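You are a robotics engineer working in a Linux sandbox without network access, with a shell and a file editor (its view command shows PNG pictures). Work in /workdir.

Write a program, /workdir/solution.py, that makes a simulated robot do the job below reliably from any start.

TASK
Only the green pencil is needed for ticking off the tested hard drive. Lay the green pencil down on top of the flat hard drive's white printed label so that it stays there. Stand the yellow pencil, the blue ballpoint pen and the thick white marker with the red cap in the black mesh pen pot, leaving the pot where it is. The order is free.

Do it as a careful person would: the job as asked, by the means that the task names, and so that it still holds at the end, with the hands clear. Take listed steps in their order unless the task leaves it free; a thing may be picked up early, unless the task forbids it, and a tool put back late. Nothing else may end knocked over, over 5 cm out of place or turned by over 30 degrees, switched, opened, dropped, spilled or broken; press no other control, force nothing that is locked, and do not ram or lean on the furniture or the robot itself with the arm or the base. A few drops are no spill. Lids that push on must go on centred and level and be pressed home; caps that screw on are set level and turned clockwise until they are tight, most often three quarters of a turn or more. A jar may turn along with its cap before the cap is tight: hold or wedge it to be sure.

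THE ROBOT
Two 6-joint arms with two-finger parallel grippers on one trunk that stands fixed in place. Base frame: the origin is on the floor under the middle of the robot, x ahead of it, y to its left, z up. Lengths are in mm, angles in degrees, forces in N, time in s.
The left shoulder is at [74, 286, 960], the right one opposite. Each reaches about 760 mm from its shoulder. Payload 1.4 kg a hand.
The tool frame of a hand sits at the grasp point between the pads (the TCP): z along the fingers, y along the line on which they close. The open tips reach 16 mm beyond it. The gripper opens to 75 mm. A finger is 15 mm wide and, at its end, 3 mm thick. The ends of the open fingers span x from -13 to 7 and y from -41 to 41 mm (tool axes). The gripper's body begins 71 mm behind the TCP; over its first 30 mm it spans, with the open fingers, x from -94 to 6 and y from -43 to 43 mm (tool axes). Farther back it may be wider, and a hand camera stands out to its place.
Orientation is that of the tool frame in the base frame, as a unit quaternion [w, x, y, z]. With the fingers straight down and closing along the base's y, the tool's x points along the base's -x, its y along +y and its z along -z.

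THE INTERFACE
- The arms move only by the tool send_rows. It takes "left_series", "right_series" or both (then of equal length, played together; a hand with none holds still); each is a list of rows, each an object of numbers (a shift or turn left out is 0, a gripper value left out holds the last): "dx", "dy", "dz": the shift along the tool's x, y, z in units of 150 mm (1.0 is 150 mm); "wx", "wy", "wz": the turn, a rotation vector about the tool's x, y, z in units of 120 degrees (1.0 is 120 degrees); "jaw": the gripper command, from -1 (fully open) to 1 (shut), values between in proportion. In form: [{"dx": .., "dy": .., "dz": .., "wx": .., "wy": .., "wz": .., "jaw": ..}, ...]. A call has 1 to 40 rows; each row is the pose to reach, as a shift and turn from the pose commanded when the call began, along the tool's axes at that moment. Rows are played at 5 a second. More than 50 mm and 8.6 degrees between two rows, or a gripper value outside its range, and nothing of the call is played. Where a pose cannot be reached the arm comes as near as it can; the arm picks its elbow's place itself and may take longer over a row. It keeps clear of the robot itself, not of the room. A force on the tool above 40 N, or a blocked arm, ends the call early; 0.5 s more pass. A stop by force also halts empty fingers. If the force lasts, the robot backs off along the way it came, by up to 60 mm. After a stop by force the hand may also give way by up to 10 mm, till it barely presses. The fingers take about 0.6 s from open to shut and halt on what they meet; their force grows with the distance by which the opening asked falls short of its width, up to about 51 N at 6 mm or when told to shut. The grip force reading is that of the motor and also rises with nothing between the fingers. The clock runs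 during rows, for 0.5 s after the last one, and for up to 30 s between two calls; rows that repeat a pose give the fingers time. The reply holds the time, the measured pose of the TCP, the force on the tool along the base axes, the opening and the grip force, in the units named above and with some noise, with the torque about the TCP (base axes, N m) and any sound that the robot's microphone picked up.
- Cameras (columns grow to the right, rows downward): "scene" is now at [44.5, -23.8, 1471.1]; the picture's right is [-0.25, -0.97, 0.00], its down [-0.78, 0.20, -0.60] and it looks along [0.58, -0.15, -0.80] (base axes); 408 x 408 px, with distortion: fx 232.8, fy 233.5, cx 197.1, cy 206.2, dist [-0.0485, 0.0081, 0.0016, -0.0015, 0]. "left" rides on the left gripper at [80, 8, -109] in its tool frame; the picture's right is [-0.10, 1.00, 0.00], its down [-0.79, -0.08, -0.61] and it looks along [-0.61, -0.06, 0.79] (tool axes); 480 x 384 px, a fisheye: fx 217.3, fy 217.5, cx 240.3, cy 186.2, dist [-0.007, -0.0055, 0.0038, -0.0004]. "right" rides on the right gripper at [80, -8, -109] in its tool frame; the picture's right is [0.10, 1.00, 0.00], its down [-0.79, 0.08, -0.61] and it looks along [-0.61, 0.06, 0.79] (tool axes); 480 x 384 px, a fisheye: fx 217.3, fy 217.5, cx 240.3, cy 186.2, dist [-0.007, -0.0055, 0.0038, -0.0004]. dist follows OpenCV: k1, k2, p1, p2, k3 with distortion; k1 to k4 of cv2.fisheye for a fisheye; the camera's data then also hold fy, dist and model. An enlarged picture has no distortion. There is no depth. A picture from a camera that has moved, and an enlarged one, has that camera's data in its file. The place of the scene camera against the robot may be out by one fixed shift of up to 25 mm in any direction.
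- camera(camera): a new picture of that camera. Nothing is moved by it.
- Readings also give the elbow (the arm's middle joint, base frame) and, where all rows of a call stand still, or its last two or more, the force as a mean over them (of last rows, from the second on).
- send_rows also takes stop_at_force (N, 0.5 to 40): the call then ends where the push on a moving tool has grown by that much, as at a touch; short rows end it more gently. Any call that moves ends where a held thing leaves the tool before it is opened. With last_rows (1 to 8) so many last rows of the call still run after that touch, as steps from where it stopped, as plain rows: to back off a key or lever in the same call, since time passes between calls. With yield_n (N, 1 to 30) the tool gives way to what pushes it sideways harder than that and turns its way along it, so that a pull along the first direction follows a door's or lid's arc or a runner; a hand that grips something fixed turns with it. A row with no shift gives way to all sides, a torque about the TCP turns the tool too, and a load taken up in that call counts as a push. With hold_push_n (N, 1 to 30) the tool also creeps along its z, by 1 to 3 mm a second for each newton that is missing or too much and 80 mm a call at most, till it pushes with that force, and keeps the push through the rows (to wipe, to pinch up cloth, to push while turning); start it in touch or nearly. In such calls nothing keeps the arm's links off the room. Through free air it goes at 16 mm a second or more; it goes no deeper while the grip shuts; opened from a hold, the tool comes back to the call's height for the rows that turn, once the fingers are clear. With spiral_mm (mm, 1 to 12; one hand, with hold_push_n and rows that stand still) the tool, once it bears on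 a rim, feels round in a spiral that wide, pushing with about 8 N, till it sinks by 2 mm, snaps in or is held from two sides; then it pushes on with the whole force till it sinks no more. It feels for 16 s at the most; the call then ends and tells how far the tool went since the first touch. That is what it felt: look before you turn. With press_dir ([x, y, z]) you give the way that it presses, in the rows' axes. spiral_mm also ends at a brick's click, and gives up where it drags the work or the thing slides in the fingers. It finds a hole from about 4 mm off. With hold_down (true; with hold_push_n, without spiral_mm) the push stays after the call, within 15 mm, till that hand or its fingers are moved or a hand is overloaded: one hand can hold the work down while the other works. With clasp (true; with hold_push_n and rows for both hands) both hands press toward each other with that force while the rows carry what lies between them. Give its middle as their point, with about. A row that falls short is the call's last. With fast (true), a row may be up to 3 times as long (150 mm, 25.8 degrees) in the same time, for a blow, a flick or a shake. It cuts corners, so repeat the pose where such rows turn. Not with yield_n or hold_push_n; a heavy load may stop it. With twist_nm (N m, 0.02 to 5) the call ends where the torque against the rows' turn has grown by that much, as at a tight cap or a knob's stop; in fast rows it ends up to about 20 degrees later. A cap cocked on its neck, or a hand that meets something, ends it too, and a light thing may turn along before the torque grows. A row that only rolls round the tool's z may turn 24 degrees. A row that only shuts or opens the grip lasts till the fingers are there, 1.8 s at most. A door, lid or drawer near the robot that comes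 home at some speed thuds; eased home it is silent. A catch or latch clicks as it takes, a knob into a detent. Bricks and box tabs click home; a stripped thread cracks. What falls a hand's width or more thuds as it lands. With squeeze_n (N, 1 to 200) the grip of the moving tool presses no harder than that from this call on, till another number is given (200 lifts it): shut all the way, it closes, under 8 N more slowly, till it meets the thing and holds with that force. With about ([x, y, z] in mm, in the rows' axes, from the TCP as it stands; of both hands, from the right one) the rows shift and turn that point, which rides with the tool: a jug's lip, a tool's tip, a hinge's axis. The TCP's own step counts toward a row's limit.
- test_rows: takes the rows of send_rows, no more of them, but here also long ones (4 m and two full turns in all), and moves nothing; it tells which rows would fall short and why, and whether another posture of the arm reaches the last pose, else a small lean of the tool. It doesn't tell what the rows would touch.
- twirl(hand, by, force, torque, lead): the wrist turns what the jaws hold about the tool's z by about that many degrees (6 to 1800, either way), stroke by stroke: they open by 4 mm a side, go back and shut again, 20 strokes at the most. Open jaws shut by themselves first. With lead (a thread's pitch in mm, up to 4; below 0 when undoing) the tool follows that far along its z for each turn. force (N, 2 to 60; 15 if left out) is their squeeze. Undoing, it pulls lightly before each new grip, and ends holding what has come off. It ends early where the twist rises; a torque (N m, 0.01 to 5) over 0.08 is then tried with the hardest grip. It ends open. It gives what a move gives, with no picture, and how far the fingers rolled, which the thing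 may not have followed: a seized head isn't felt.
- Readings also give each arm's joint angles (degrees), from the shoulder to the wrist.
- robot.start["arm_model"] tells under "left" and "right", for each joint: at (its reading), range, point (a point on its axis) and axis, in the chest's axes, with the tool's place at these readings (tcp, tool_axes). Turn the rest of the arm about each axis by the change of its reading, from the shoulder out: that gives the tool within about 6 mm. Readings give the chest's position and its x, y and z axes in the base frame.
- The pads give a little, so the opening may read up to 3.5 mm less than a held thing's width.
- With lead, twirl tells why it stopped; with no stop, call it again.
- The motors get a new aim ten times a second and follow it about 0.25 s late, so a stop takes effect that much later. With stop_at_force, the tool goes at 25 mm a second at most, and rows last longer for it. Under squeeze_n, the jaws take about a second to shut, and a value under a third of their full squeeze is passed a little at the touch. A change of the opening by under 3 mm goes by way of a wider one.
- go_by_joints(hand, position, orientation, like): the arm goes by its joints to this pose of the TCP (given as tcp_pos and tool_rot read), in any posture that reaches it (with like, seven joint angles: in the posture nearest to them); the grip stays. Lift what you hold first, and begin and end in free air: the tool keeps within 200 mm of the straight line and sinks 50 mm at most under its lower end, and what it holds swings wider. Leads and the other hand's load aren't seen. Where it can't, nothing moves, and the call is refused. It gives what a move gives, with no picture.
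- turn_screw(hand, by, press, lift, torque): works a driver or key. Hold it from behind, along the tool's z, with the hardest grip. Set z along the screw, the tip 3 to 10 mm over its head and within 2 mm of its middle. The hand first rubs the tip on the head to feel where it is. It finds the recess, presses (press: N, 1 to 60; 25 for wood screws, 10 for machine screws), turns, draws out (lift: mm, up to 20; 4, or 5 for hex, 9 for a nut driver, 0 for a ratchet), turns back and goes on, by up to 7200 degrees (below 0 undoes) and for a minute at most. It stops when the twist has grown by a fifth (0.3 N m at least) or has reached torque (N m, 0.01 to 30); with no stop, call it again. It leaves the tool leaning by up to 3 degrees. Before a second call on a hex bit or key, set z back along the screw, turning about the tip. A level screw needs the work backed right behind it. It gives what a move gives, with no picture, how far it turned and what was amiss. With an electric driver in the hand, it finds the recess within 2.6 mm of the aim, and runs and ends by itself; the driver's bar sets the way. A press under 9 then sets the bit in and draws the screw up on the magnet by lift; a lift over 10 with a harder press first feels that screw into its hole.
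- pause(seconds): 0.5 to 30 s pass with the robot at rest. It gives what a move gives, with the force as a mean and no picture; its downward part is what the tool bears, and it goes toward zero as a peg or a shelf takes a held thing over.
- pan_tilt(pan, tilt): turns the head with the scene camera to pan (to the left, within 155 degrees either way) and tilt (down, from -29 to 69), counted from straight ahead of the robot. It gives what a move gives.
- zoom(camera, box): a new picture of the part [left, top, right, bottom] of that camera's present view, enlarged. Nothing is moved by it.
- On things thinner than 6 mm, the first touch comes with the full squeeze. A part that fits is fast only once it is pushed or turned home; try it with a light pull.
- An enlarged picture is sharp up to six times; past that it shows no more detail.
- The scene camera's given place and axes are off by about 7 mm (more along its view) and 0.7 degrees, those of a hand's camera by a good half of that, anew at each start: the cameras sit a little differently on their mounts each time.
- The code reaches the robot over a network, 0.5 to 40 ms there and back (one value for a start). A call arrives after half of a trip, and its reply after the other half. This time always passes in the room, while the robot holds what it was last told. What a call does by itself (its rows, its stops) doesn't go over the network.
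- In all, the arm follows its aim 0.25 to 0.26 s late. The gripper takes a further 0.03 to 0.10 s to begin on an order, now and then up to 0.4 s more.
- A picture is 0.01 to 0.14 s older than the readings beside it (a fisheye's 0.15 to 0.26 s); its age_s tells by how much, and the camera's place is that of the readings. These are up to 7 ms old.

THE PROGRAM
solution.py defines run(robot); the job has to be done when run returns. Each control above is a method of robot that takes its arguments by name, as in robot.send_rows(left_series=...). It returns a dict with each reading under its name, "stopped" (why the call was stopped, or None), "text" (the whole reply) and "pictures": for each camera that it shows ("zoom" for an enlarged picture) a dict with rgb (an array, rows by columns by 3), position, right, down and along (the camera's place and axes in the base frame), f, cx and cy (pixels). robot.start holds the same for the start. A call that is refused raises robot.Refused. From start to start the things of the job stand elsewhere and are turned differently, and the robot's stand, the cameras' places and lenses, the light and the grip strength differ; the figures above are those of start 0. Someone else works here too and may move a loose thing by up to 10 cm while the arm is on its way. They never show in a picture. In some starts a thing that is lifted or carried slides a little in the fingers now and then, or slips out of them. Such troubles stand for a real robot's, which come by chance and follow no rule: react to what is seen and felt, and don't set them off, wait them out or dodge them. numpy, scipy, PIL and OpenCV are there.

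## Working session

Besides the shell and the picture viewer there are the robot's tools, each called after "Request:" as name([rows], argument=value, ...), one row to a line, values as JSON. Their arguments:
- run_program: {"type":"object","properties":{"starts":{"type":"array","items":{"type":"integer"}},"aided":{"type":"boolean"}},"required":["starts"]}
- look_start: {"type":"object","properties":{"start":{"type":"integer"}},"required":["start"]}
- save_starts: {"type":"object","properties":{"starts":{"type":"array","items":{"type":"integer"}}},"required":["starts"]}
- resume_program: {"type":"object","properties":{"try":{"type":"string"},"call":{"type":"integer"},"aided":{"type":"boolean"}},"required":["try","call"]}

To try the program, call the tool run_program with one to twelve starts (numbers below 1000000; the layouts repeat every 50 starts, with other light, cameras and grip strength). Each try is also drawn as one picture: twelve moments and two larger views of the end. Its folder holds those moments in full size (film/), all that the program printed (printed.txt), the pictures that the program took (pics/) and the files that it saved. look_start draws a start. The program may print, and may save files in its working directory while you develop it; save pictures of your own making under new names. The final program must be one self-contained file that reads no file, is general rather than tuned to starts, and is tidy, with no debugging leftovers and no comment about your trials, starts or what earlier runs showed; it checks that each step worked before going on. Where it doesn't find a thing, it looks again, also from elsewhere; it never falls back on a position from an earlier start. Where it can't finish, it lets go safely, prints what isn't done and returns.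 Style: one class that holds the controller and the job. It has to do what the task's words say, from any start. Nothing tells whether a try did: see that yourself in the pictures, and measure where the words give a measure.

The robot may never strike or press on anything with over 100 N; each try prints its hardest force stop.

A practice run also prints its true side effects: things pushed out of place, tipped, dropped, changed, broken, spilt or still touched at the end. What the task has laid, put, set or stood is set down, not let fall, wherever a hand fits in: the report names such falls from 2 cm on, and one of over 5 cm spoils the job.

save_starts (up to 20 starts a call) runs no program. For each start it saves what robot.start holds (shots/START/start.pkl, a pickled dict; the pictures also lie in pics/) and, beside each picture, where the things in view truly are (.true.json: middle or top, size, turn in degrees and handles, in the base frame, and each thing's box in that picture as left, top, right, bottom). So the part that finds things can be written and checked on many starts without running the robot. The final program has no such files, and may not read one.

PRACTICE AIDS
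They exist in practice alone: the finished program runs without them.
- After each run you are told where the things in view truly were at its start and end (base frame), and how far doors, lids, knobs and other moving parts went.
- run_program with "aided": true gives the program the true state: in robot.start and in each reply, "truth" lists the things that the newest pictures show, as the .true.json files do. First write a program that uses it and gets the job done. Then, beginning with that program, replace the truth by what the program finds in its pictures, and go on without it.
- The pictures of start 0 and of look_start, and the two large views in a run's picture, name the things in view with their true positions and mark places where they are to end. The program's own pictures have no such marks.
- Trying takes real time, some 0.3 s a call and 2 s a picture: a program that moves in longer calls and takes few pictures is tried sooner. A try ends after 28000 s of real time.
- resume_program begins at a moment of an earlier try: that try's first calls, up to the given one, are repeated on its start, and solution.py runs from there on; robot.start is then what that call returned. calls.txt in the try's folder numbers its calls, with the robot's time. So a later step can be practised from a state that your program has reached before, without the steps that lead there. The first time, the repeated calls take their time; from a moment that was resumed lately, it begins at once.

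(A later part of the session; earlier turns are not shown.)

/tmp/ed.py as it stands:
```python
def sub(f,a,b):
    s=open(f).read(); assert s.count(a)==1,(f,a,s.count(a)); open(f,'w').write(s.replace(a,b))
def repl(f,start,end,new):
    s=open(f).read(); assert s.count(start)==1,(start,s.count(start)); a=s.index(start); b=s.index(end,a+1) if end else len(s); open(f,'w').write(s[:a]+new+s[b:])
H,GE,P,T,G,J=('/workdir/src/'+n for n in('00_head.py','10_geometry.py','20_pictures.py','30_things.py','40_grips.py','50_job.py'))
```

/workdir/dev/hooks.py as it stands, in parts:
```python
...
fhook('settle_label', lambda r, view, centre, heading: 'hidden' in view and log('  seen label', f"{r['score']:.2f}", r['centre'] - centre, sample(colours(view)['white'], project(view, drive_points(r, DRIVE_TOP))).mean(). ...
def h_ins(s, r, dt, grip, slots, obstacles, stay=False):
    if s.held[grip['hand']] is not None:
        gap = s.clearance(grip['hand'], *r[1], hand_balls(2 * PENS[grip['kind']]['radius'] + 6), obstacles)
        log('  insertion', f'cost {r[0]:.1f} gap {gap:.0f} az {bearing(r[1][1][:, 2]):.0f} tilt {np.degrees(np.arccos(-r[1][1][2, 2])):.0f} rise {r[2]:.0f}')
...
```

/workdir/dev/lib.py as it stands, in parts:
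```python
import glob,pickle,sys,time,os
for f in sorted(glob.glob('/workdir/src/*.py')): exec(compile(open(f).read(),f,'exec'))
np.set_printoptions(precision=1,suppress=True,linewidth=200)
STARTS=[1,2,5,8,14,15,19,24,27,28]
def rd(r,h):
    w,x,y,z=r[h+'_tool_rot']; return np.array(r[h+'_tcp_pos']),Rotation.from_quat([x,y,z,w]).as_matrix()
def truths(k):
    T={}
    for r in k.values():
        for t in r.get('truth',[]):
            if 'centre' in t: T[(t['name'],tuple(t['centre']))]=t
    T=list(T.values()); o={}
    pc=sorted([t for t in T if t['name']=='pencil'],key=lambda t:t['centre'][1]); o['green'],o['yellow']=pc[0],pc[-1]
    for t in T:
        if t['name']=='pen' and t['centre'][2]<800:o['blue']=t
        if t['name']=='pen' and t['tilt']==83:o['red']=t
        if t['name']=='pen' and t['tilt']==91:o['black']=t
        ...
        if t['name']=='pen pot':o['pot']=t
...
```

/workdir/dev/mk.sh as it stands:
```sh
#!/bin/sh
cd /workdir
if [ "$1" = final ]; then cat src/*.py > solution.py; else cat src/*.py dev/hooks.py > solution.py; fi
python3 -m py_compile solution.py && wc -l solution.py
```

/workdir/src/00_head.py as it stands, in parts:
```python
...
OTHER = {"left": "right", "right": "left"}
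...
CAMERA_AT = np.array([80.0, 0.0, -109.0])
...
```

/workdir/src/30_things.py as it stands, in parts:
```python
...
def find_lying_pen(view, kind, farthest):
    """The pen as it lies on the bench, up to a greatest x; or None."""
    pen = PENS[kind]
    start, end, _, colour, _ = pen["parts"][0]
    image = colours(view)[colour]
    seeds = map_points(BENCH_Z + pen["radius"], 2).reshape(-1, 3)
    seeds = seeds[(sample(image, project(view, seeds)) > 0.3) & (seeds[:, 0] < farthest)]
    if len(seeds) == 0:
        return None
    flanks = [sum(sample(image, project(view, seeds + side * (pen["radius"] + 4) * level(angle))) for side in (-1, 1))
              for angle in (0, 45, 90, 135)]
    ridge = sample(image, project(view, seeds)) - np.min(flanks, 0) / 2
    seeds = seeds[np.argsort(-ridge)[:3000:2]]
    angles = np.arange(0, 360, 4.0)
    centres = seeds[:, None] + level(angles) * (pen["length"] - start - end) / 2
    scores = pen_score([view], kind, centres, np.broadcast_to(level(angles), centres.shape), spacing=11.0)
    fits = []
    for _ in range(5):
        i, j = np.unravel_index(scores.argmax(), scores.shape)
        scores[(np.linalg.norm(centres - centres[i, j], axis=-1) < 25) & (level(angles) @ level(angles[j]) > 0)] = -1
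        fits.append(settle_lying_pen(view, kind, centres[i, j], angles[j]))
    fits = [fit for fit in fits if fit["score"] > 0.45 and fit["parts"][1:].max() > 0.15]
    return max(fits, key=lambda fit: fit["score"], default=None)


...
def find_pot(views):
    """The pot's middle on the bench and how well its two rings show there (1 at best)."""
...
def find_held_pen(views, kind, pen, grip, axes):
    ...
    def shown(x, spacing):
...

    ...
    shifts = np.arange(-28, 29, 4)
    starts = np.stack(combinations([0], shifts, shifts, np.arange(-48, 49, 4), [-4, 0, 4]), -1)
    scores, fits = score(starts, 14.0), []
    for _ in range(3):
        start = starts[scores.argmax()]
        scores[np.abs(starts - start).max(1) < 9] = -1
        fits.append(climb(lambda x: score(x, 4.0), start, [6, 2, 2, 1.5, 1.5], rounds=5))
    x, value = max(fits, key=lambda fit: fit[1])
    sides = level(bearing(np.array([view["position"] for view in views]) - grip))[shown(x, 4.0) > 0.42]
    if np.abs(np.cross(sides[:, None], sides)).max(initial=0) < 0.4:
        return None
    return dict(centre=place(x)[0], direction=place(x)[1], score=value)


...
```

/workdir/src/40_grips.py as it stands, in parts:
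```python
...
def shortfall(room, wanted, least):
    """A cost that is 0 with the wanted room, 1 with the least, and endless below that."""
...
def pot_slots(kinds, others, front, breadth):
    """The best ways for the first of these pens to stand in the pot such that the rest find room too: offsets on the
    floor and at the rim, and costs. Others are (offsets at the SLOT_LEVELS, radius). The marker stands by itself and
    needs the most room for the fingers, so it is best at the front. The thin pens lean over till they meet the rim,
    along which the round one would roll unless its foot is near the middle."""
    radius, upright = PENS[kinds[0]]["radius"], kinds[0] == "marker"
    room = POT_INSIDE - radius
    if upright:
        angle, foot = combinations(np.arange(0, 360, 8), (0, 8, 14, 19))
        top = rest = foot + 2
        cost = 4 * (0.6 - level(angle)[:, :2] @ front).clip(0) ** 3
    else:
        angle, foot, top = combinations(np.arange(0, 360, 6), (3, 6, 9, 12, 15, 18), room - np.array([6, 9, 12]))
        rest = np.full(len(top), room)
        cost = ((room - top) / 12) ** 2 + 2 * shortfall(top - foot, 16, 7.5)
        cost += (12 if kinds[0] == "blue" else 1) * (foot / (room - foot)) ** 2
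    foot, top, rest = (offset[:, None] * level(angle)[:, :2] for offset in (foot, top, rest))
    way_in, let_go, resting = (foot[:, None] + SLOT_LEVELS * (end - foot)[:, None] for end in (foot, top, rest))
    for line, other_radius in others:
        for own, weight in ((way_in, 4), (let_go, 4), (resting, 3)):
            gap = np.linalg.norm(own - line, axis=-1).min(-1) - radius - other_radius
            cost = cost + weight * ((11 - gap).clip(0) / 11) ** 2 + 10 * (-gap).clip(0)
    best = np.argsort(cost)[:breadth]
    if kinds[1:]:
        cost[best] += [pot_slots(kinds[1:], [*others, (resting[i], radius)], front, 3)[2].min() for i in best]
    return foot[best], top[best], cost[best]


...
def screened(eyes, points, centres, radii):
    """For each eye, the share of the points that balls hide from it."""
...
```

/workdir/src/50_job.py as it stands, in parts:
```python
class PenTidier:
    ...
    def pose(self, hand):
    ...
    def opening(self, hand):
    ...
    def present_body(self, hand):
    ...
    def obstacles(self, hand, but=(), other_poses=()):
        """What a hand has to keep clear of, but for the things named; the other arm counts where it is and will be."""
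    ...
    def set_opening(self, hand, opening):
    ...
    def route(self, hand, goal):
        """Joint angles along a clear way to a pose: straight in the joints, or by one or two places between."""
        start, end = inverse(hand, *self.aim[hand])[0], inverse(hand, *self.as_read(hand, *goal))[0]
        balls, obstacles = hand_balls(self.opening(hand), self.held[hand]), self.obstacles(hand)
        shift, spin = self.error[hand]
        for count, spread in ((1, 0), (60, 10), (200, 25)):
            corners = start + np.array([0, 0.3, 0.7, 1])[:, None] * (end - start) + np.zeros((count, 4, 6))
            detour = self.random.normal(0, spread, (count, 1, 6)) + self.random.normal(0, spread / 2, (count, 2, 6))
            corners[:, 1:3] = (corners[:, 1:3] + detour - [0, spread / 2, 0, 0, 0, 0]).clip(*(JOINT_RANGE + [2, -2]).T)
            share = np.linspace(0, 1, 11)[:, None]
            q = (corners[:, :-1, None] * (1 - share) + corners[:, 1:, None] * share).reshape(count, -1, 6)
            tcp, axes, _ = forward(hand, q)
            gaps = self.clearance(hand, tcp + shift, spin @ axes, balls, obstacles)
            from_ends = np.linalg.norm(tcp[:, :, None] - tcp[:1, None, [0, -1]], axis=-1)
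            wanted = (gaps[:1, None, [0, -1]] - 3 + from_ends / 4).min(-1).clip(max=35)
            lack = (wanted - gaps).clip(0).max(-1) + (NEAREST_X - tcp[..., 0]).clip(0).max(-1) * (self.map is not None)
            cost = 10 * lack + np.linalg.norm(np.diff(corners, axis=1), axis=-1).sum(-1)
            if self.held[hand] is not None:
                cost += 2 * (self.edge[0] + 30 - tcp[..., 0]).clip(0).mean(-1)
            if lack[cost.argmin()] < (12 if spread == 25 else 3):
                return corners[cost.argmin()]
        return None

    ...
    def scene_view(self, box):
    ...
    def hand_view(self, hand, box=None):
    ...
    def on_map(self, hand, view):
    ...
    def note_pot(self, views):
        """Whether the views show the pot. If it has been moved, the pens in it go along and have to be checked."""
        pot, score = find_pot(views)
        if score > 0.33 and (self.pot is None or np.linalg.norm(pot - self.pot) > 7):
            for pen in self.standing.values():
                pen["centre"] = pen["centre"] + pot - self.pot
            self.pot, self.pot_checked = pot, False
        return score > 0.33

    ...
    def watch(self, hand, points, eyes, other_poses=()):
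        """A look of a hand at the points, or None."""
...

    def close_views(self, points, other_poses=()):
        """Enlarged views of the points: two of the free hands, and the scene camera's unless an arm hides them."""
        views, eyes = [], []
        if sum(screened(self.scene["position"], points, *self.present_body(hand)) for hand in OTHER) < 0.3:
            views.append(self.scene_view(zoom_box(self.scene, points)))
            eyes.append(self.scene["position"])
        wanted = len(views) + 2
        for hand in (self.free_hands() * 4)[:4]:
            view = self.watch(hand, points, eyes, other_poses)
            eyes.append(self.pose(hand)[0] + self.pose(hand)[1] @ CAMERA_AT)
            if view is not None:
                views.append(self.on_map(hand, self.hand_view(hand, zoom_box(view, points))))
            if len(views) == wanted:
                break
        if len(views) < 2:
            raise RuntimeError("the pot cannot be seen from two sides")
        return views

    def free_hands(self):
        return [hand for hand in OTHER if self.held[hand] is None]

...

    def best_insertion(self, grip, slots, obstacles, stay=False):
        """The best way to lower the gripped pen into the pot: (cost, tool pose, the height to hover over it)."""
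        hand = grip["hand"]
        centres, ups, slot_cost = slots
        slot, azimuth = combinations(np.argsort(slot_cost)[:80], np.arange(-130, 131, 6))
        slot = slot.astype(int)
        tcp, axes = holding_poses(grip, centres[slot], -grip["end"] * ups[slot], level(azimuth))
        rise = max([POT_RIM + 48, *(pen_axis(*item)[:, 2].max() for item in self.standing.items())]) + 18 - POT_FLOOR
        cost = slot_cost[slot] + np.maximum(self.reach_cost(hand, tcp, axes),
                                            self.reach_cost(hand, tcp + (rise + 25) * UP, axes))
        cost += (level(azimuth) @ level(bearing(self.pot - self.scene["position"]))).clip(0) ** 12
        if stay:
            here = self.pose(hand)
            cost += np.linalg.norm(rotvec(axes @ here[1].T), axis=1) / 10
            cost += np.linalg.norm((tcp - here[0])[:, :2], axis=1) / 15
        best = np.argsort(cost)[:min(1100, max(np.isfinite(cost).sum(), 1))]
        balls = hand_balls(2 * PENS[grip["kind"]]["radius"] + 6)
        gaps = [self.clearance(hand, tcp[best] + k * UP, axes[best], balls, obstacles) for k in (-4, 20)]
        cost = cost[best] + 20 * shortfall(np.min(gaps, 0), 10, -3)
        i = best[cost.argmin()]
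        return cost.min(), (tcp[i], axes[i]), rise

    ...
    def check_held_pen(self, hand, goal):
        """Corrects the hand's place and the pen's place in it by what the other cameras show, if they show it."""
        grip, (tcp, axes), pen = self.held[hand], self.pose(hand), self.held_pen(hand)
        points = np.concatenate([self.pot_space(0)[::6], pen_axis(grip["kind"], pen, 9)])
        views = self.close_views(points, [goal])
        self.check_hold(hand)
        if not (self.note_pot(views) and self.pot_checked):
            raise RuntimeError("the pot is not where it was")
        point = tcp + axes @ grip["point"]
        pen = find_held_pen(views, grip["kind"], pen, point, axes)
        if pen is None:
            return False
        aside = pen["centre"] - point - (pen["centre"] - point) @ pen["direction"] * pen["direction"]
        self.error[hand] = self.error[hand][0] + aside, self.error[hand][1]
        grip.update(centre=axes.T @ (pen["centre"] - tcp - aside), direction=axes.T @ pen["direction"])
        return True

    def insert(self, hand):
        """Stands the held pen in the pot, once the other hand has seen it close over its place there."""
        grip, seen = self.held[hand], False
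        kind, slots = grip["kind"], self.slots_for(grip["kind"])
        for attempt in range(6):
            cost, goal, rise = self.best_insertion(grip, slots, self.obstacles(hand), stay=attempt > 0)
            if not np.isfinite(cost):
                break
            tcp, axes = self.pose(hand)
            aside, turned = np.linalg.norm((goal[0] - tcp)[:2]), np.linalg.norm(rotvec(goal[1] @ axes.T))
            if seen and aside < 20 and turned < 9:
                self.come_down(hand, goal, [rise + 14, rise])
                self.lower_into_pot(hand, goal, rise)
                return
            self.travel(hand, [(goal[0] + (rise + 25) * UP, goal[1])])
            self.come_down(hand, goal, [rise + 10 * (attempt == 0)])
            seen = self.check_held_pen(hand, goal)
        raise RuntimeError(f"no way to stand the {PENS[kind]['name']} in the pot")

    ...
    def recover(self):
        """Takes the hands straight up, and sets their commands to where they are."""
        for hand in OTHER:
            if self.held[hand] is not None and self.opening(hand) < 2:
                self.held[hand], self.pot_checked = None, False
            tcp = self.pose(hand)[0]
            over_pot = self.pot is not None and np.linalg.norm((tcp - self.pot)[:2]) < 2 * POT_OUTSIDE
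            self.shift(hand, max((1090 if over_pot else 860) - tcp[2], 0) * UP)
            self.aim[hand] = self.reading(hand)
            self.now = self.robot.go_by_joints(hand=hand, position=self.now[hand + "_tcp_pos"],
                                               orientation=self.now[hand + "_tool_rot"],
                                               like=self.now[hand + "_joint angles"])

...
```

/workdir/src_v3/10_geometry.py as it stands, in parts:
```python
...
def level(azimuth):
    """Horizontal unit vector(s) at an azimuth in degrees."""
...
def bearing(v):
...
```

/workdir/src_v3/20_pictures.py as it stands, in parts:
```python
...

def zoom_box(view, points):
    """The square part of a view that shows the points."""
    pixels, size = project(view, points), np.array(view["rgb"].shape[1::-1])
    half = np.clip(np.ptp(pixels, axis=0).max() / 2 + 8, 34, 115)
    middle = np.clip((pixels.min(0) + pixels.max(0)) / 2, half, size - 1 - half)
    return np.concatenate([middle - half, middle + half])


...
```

```bash
cd /workdir; cat > /tmp/e3.py <<'E'
exec(open('/tmp/ed.py').read())
repl(J,'    def close_views(','    def free_hands(','''    def close_views(self, points, other_poses=()):
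        """Enlarged views of the points from different sides: the scene camera's, unless an arm hides them, and at
        least two of the free hands."""
        views = []
        if sum(screened(self.scene["position"], points, *self.present_body(hand)) for hand in OTHER) < 0.3:
            views.append(self.scene_view(zoom_box(self.scene, points)))
        eyes, wanted = [view["position"] for view in views], len(views) + 2
        for hand in (self.free_hands() * 4)[:4]:
            view = self.watch(hand, points, eyes, other_poses)
            eyes.append(self.pose(hand)[0] + self.pose(hand)[1] @ CAMERA_AT)
            if view is not None:
                views.append(self.on_map(hand, self.hand_view(hand, zoom_box(view, points))))
            if len(views) >= wanted and parallax(views, points.mean(0)) > 0.55:
                break
        if len(views) < 2:
            raise RuntimeError("the pot cannot be seen from two sides")
        return views

''')
sub(P,'''def zoom_box(''','''def parallax(views, point):
    """The sine of the widest angle, seen from above, between the lines from a point to the cameras."""
    sides = np.reshape([level(bearing(view["position"] - point)) for view in views], (-1, 3))
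    return np.abs(np.cross(sides[:, None], sides)).max(initial=0)


def zoom_box(''')
sub(T,'''    sides = level(bearing(np.array([view["position"] for view in views]) - grip))[shown(x, 4.0) > 0.42]
    if np.abs(np.cross(sides[:, None], sides)).max(initial=0) < 0.4:
''','''    if parallax([view for view, clear in zip(views, shown(x, 4.0) > 0.42) if clear], grip) < 0.4:
''')
sub(J,'''        if not (self.note_pot(views) and self.pot_checked):
            raise''','''        pot, score = find_pot(views)
        if score < 0.3 or np.linalg.norm(pot - self.pot) > 12:
            raise''')
sub(J,'np.linalg.norm(pot - self.pot) > 7):','np.linalg.norm(pot - self.pot) > 3):')
sub(J,'''    def best_insertion(self, grip, slots, obstacles, stay=False):
        """The best way to lower the gripped pen into the pot: (cost, tool pose, the height to hover over it)."""''',
'''    def best_insertion(self, grip, slots, obstacles, seen=None):
        """The best way to lower the gripped pen into the pot: (cost, tool pose, the height to hover over it). A hand
        whose pen has been seen had better stay as it is; one whose pen did not show leaves the scene camera's way."""''')
sub(J,'''        cost += (level(azimuth) @ level(bearing(self.pot - self.scene["position"]))).clip(0) ** 12
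        if stay:
''','''        in_the_way = (level(azimuth) @ level(bearing(self.pot - self.scene["position"]))).clip(0) ** 12
        cost += in_the_way * (12 if seen is False else 1)
        if seen:
''')
sub(J,'''        grip, seen = self.held[hand], False
''','''        grip, seen = self.held[hand], None
''')
sub(J,'''        for attempt in range(6):
            cost, goal, rise = self.best_insertion(grip, slots, self.obstacles(hand), stay=attempt > 0)''','''        for _ in range(5):
            cost, goal, rise = self.best_insertion(grip, slots, self.obstacles(hand), seen)''')
sub(J,'[rise + 10 * (attempt == 0)]','[rise + 10 * (seen is None)]')
sub(J,'''            if self.held[hand] is not None and self.opening(hand) < 2:
                self.held[hand], self.pot_checked = None, False
''','''            if self.held[hand] is not None:
                self.set_opening(hand, 0)
                if self.opening(hand) < 2:
                    self.held[hand], self.pot_checked = None, False
''')
sub('/workdir/dev/hooks.py','stay=False','seen=None')
E
python /tmp/e3.py; python dev/t_plan.py 0 7 18 23 | cut -c1-260 & python dev/t_plan.py 2 11 24 27 | cut -c1-260; wait
```

```text
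2 b: l+1 a-30 p2.3 >> l+1 a10 p0.2 i6.2 gap5 az-34 s10 l10 | m: l-1 a0 p0.0 >> l+1 a0 p0.0 i0.0 gap12 az-40 s10 l1 | y: l-1 a20 p0.6 i1.2 gap10 az2 s6 l6 | g: r-1 a-45 p3.3 l0.5 17
11 b: l+1 a-10 p0.3 >> l+1 a-10 p0.9 i5.7 gap4 az-40 s9 l10 | m: l+1 a0 p0.0 i0.0 gap11 az-52 s9 l1 | y: l+1 a29 p3.3 i0.1 gap13 az-11 s7 l6 | g: r-1 a-30 p1.4 l0.8 13
24 b: r-1 a-20 p0.6 >> r+1 a-10 p0.2 i6.9 gap5 az-10 s10 l10 | m: l-1 a0 p0.1 >> l+1 a0 p0.0 i0.4 gap12 az32 s10 l1 | y: r+1 a0 p0.6 i0.1 gap12 az62 s7 l6 | g: r-1 a0 p0.0 l0.0 20
27 b: r+1 a-38 p2.3 >> l-1 a0 p2.0 i5.5 gap4 az-41 s8 l12 | m: l-1 a10 p0.2 i0.8 gap12 az50 s9 l1 | y: l+1 a10 p0.2 i0.0 gap19 az-52 s8 l6 | g: r+1 a10 p0.2 l0.4 12
0 b: r+1 a-10 p0.4 i6.5 gap3 az44 s10 l10 | m: l-1 a-10 p0.3 >> l+1 a0 p0.0 i0.7 gap11 az-16 s9 l1 | y: r+1 a-10 p0.5 i1.6 gap11 az8 s7 l6 | g: r+1 a10 p0.2 l0.5 17
7 b: r+1 a20 p2.1 i5.2 gap10 az39 s7 l14 | m: l-1 a10 p0.2 i0.7 gap9 az-10 s4 l1 | y: l-1 a0 p0.0 >> l+1 a0 p0.0 i0.0 gap14 az-53 s9 l9 | g: r+1 a0 p0.0 l0.0 17
18 b: l-1 a-30 p1.4 >> l+1 a10 p0.2 i0.4 gap9 az-76 s9 l14 | m: l-1 a0 p0.0 >> l+1 a0 p0.0 i0.3 gap12 az32 s9 l1 | y: l-1 a10 p0.8 i1.3 gap10 az-35 s8 l6 | g: r-1 a10 p0.2 l0.0 21
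23 b: l+1 a-38 p2.5 >> l+1 a0 p0.0 i3.8 gap11 az-28 s8 l14 | m: l+1 a0 p0.0 >> l-1 a10 p0.2 i0.8 gap8 az-16 s3 l1 | y: l+1 a0 p0.5 i0.0 gap14 az-76 s9 l9 | g: r-1 a-20 p0.6 l0.1 20
```

```bash
cd /workdir; cat > /tmp/e4.py <<'E'
exec(open('/tmp/ed.py').read())
sub(G,'((way_in, 4), (let_go, 4), (resting, 3))','((way_in, 5), (let_go, 5), (resting, 4))')
sub(J,'20 * shortfall(np.min(gaps, 0), 10, -3)','14 * shortfall(np.min(gaps, 0), 10, -3)')
E
python /tmp/e4.py; python dev/t_plan.py 7 23 1 3 4 5 6 8 9 10 | cut -c1-260 & python dev/t_plan.py 12 13 14 15 16 17 19 20 21 22 | cut -c1-260; wait; dev/mk.sh
```

```text
7 b: r-1 a0 p0.0 >> l+1 a20 p0.7 i2.6 gap7 az-62 s8 l14 | m: l-1 a10 p0.2 i0.3 gap11 az-34 s9 l1 | y: l-1 a0 p0.0 >> r+1 a0 p0.0 i0.1 gap12 az62 s8 l6 | g: r+1 a0 p0.0 l0.0 20
23 b: l+1 a-38 p2.5 >> l+1 a0 p0.0 i4.1 gap7 az-81 s10 l14 | m: l+1 a0 p0.0 >> l-1 a0 p0.0 i0.3 gap14 az38 s10 l1 | y: l+1 a0 p0.5 i0.2 gap12 az-46 s6 l6 | g: r-1 a-20 p0.6 l0.1 20
1 b: r+1 a20 p1.8 i5.5 gap4 az37 s10 l8 | m: l+1 a0 p0.0 >> l+1 a0 p0.0 i0.2 gap12 az26 s12 l1 | y: l-1 a10 p0.2 i0.9 gap11 az-41 s8 l6 | g: r+1 a-20 p0.6 l0.0 18
3 b: r+1 a0 p0.2 i5.0 gap3 az79 s9 l14 | m: l-1 a0 p0.0 i0.0 gap12 az-46 s9 l1 | y: l+1 a0 p0.0 i1.0 gap12 az8 s7 l6 | g: r-1 a-20 p0.6 l0.0 10
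4 b: r+1 a-10 p0.4 i0.0 gap13 az60 s9 l14 | m: l+1 a0 p0.0 i0.0 gap13 az-64 s9 l1 | y: l+1 a-10 p4.8 i0.3 gap11 az-70 s8 l6 | g: r-1 a0 p0.1 l0.3 9
5 b: l+1 a20 p1.9 i5.1 gap11 az-71 s7 l14 | m: l+1 a0 p0.2 i0.2 gap9 az-40 s3 l1 | y: r-1 a0 p3.6 i0.3 gap10 az62 s10 l7 | g: r-1 a-45 p3.3 l3.9 12
6 b: r+1 a-10 p0.4 >> r+1 a10 p0.2 i0.0 gap13 az92 s9 l14 | m: l+1 a0 p0.0 i0.0 gap12 az-76 s9 l1 | y: r+1 a-10 p0.6 i0.1 gap14 az61 s8 l6 | g: r+1 a-20 p0.6 l0.2 16
8 b: l+1 a0 p0.2 i3.4 gap5 az-82 s10 l14 | m: l+1 a0 p1.6 i0.4 gap14 az32 s9 l1 | y: l+1 a10 p0.2 i0.2 gap11 az-77 s7 l6 | g: r-1 a-20 p0.6 l0.1 8
9 b: r+1 a0 p0.0 i0.0 gap17 az56 s8 l14 | m: l-1 a0 p0.0 i0.0 gap12 az-76 s9 l1 | y: l+1 a0 p0.0 i0.3 gap12 az26 s8 l6 | g: r-1 a10 p0.2 l0.5 9
10 b: r-1 a0 p0.0 >> r+1 a0 p0.0 i0.0 gap10 az75 s9 l14 | m: l+1 a0 p0.2 i0.0 gap10 az-76 s9 l1 | y: l-1 a-20 p0.6 >> l+1 a0 p0.0 i0.0 gap13 az-58 s8 l6 | g: r-1 a-30 p1.4 l0.4 17
12 b: r+1 a0 p0.0 >> l+1 a10 p1.3 i0.3 gap9 az-88 s9 l14 | m: l+1 a0 p0.0 i0.3 gap11 az26 s9 l1 | y: r+1 a20 p0.6 i0.1 gap13 az58 s7 l6 | g: r+1 a10 p0.2 l0.8 16
13 b: l+1 a29 p3.1 i0.0 gap15 az-58 s8 l14 | m: l+1 a0 p0.0 >> r+1 a10 p0.2 i0.3 gap10 az62 s9 l1 | y: l+1 a10 p0.2 i0.0 gap22 az-70 s8 l6 | g: r+1 a-30 p1.4 l1.1 15
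14 b: l+1 a-30 p1.7 >> l-1 a0 p0.0 i4.7 gap3 az-77 s9 l12 | m: l+1 a0 p0.0 >> l+1 a0 p0.0 i0.3 gap13 az38 s9 l1 | y: l+1 a0 p0.0 i0.0 gap15 az-70 s8 l6 | g: r+1 a-30 p1.4 l0.5 21
15 b: r-1 a-20 p0.6 >> l+1 a20 p0.9 i0.0 gap11 az-65 s9 l14 | m: l+1 a0 p4.9 i0.3 gap13 az44 s9 l1 | y: l+1 a0 p0.0 i0.0 gap14 az-64 s8 l6 | g: r+1 a-10 p0.2 l0.0 14
16 b: l+1 a29 p3.3 i0.3 gap11 az1 s9 l14 | m: l+1 a10 p0.2 i0.2 gap12 az-58 s9 l1 | y: l+1 a10 p0.2 i0.2 gap12 az-82 s8 l6 | g: r+1 a-10 p0.2 l0.0 9
17 b: r+1 a29 p2.2 i0.0 gap10 az85 s9 l14 | m: l+1 a0 p0.0 i0.0 gap14 az-76 s9 l1 | y: l+1 a0 p0.3 i0.0 gap12 az-46 s8 l6 | g: r+1 a-38 p2.3 l0.0 9
19 b: r+1 a20 p1.0 i0.7 gap9 az76 s9 l14 | m: l-1 a10 p0.2 i0.2 gap12 az-34 s9 l1 | y: l+1 a0 p0.0 i0.2 gap13 az-10 s7 l6 | g: r+1 a0 p0.0 l0.0 10
20 b: r+1 a-20 p0.6 >> r+1 a0 p0.0 i1.7 gap7 az79 s9 l14 | m: l+1 a0 p0.1 >> l+1 a0 p0.0 i0.0 gap11 az-52 s10 l1 | y: r-1 a10 p0.2 i1.5 gap10 az45 s8 l6 | g: r-1 a-20 p0.6 l0.0 20
21 b: r+1 a0 p0.0 i0.0 gap12 az81 s8 l14 | m: l+1 a0 p0.0 i0.0 gap12 az-52 s9 l1 | y: l+1 a0 p0.0 i0.0 gap13 az-64 s8 l6 | g: r+1 a0 p0.0 l0.0 11
22 b: l-1 a-20 p0.6 >> l+1 a0 p0.0 i0.0 gap16 az-63 s8 l14 | m: l-1 a0 p0.0 i2.9 gap4 az26 s9 l1 | y: r+1 a29 p2.6 i0.5 gap13 az29 s8 l6 | g: r+1 a10 p0.2 l0.1 15
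1590 solution.py
```

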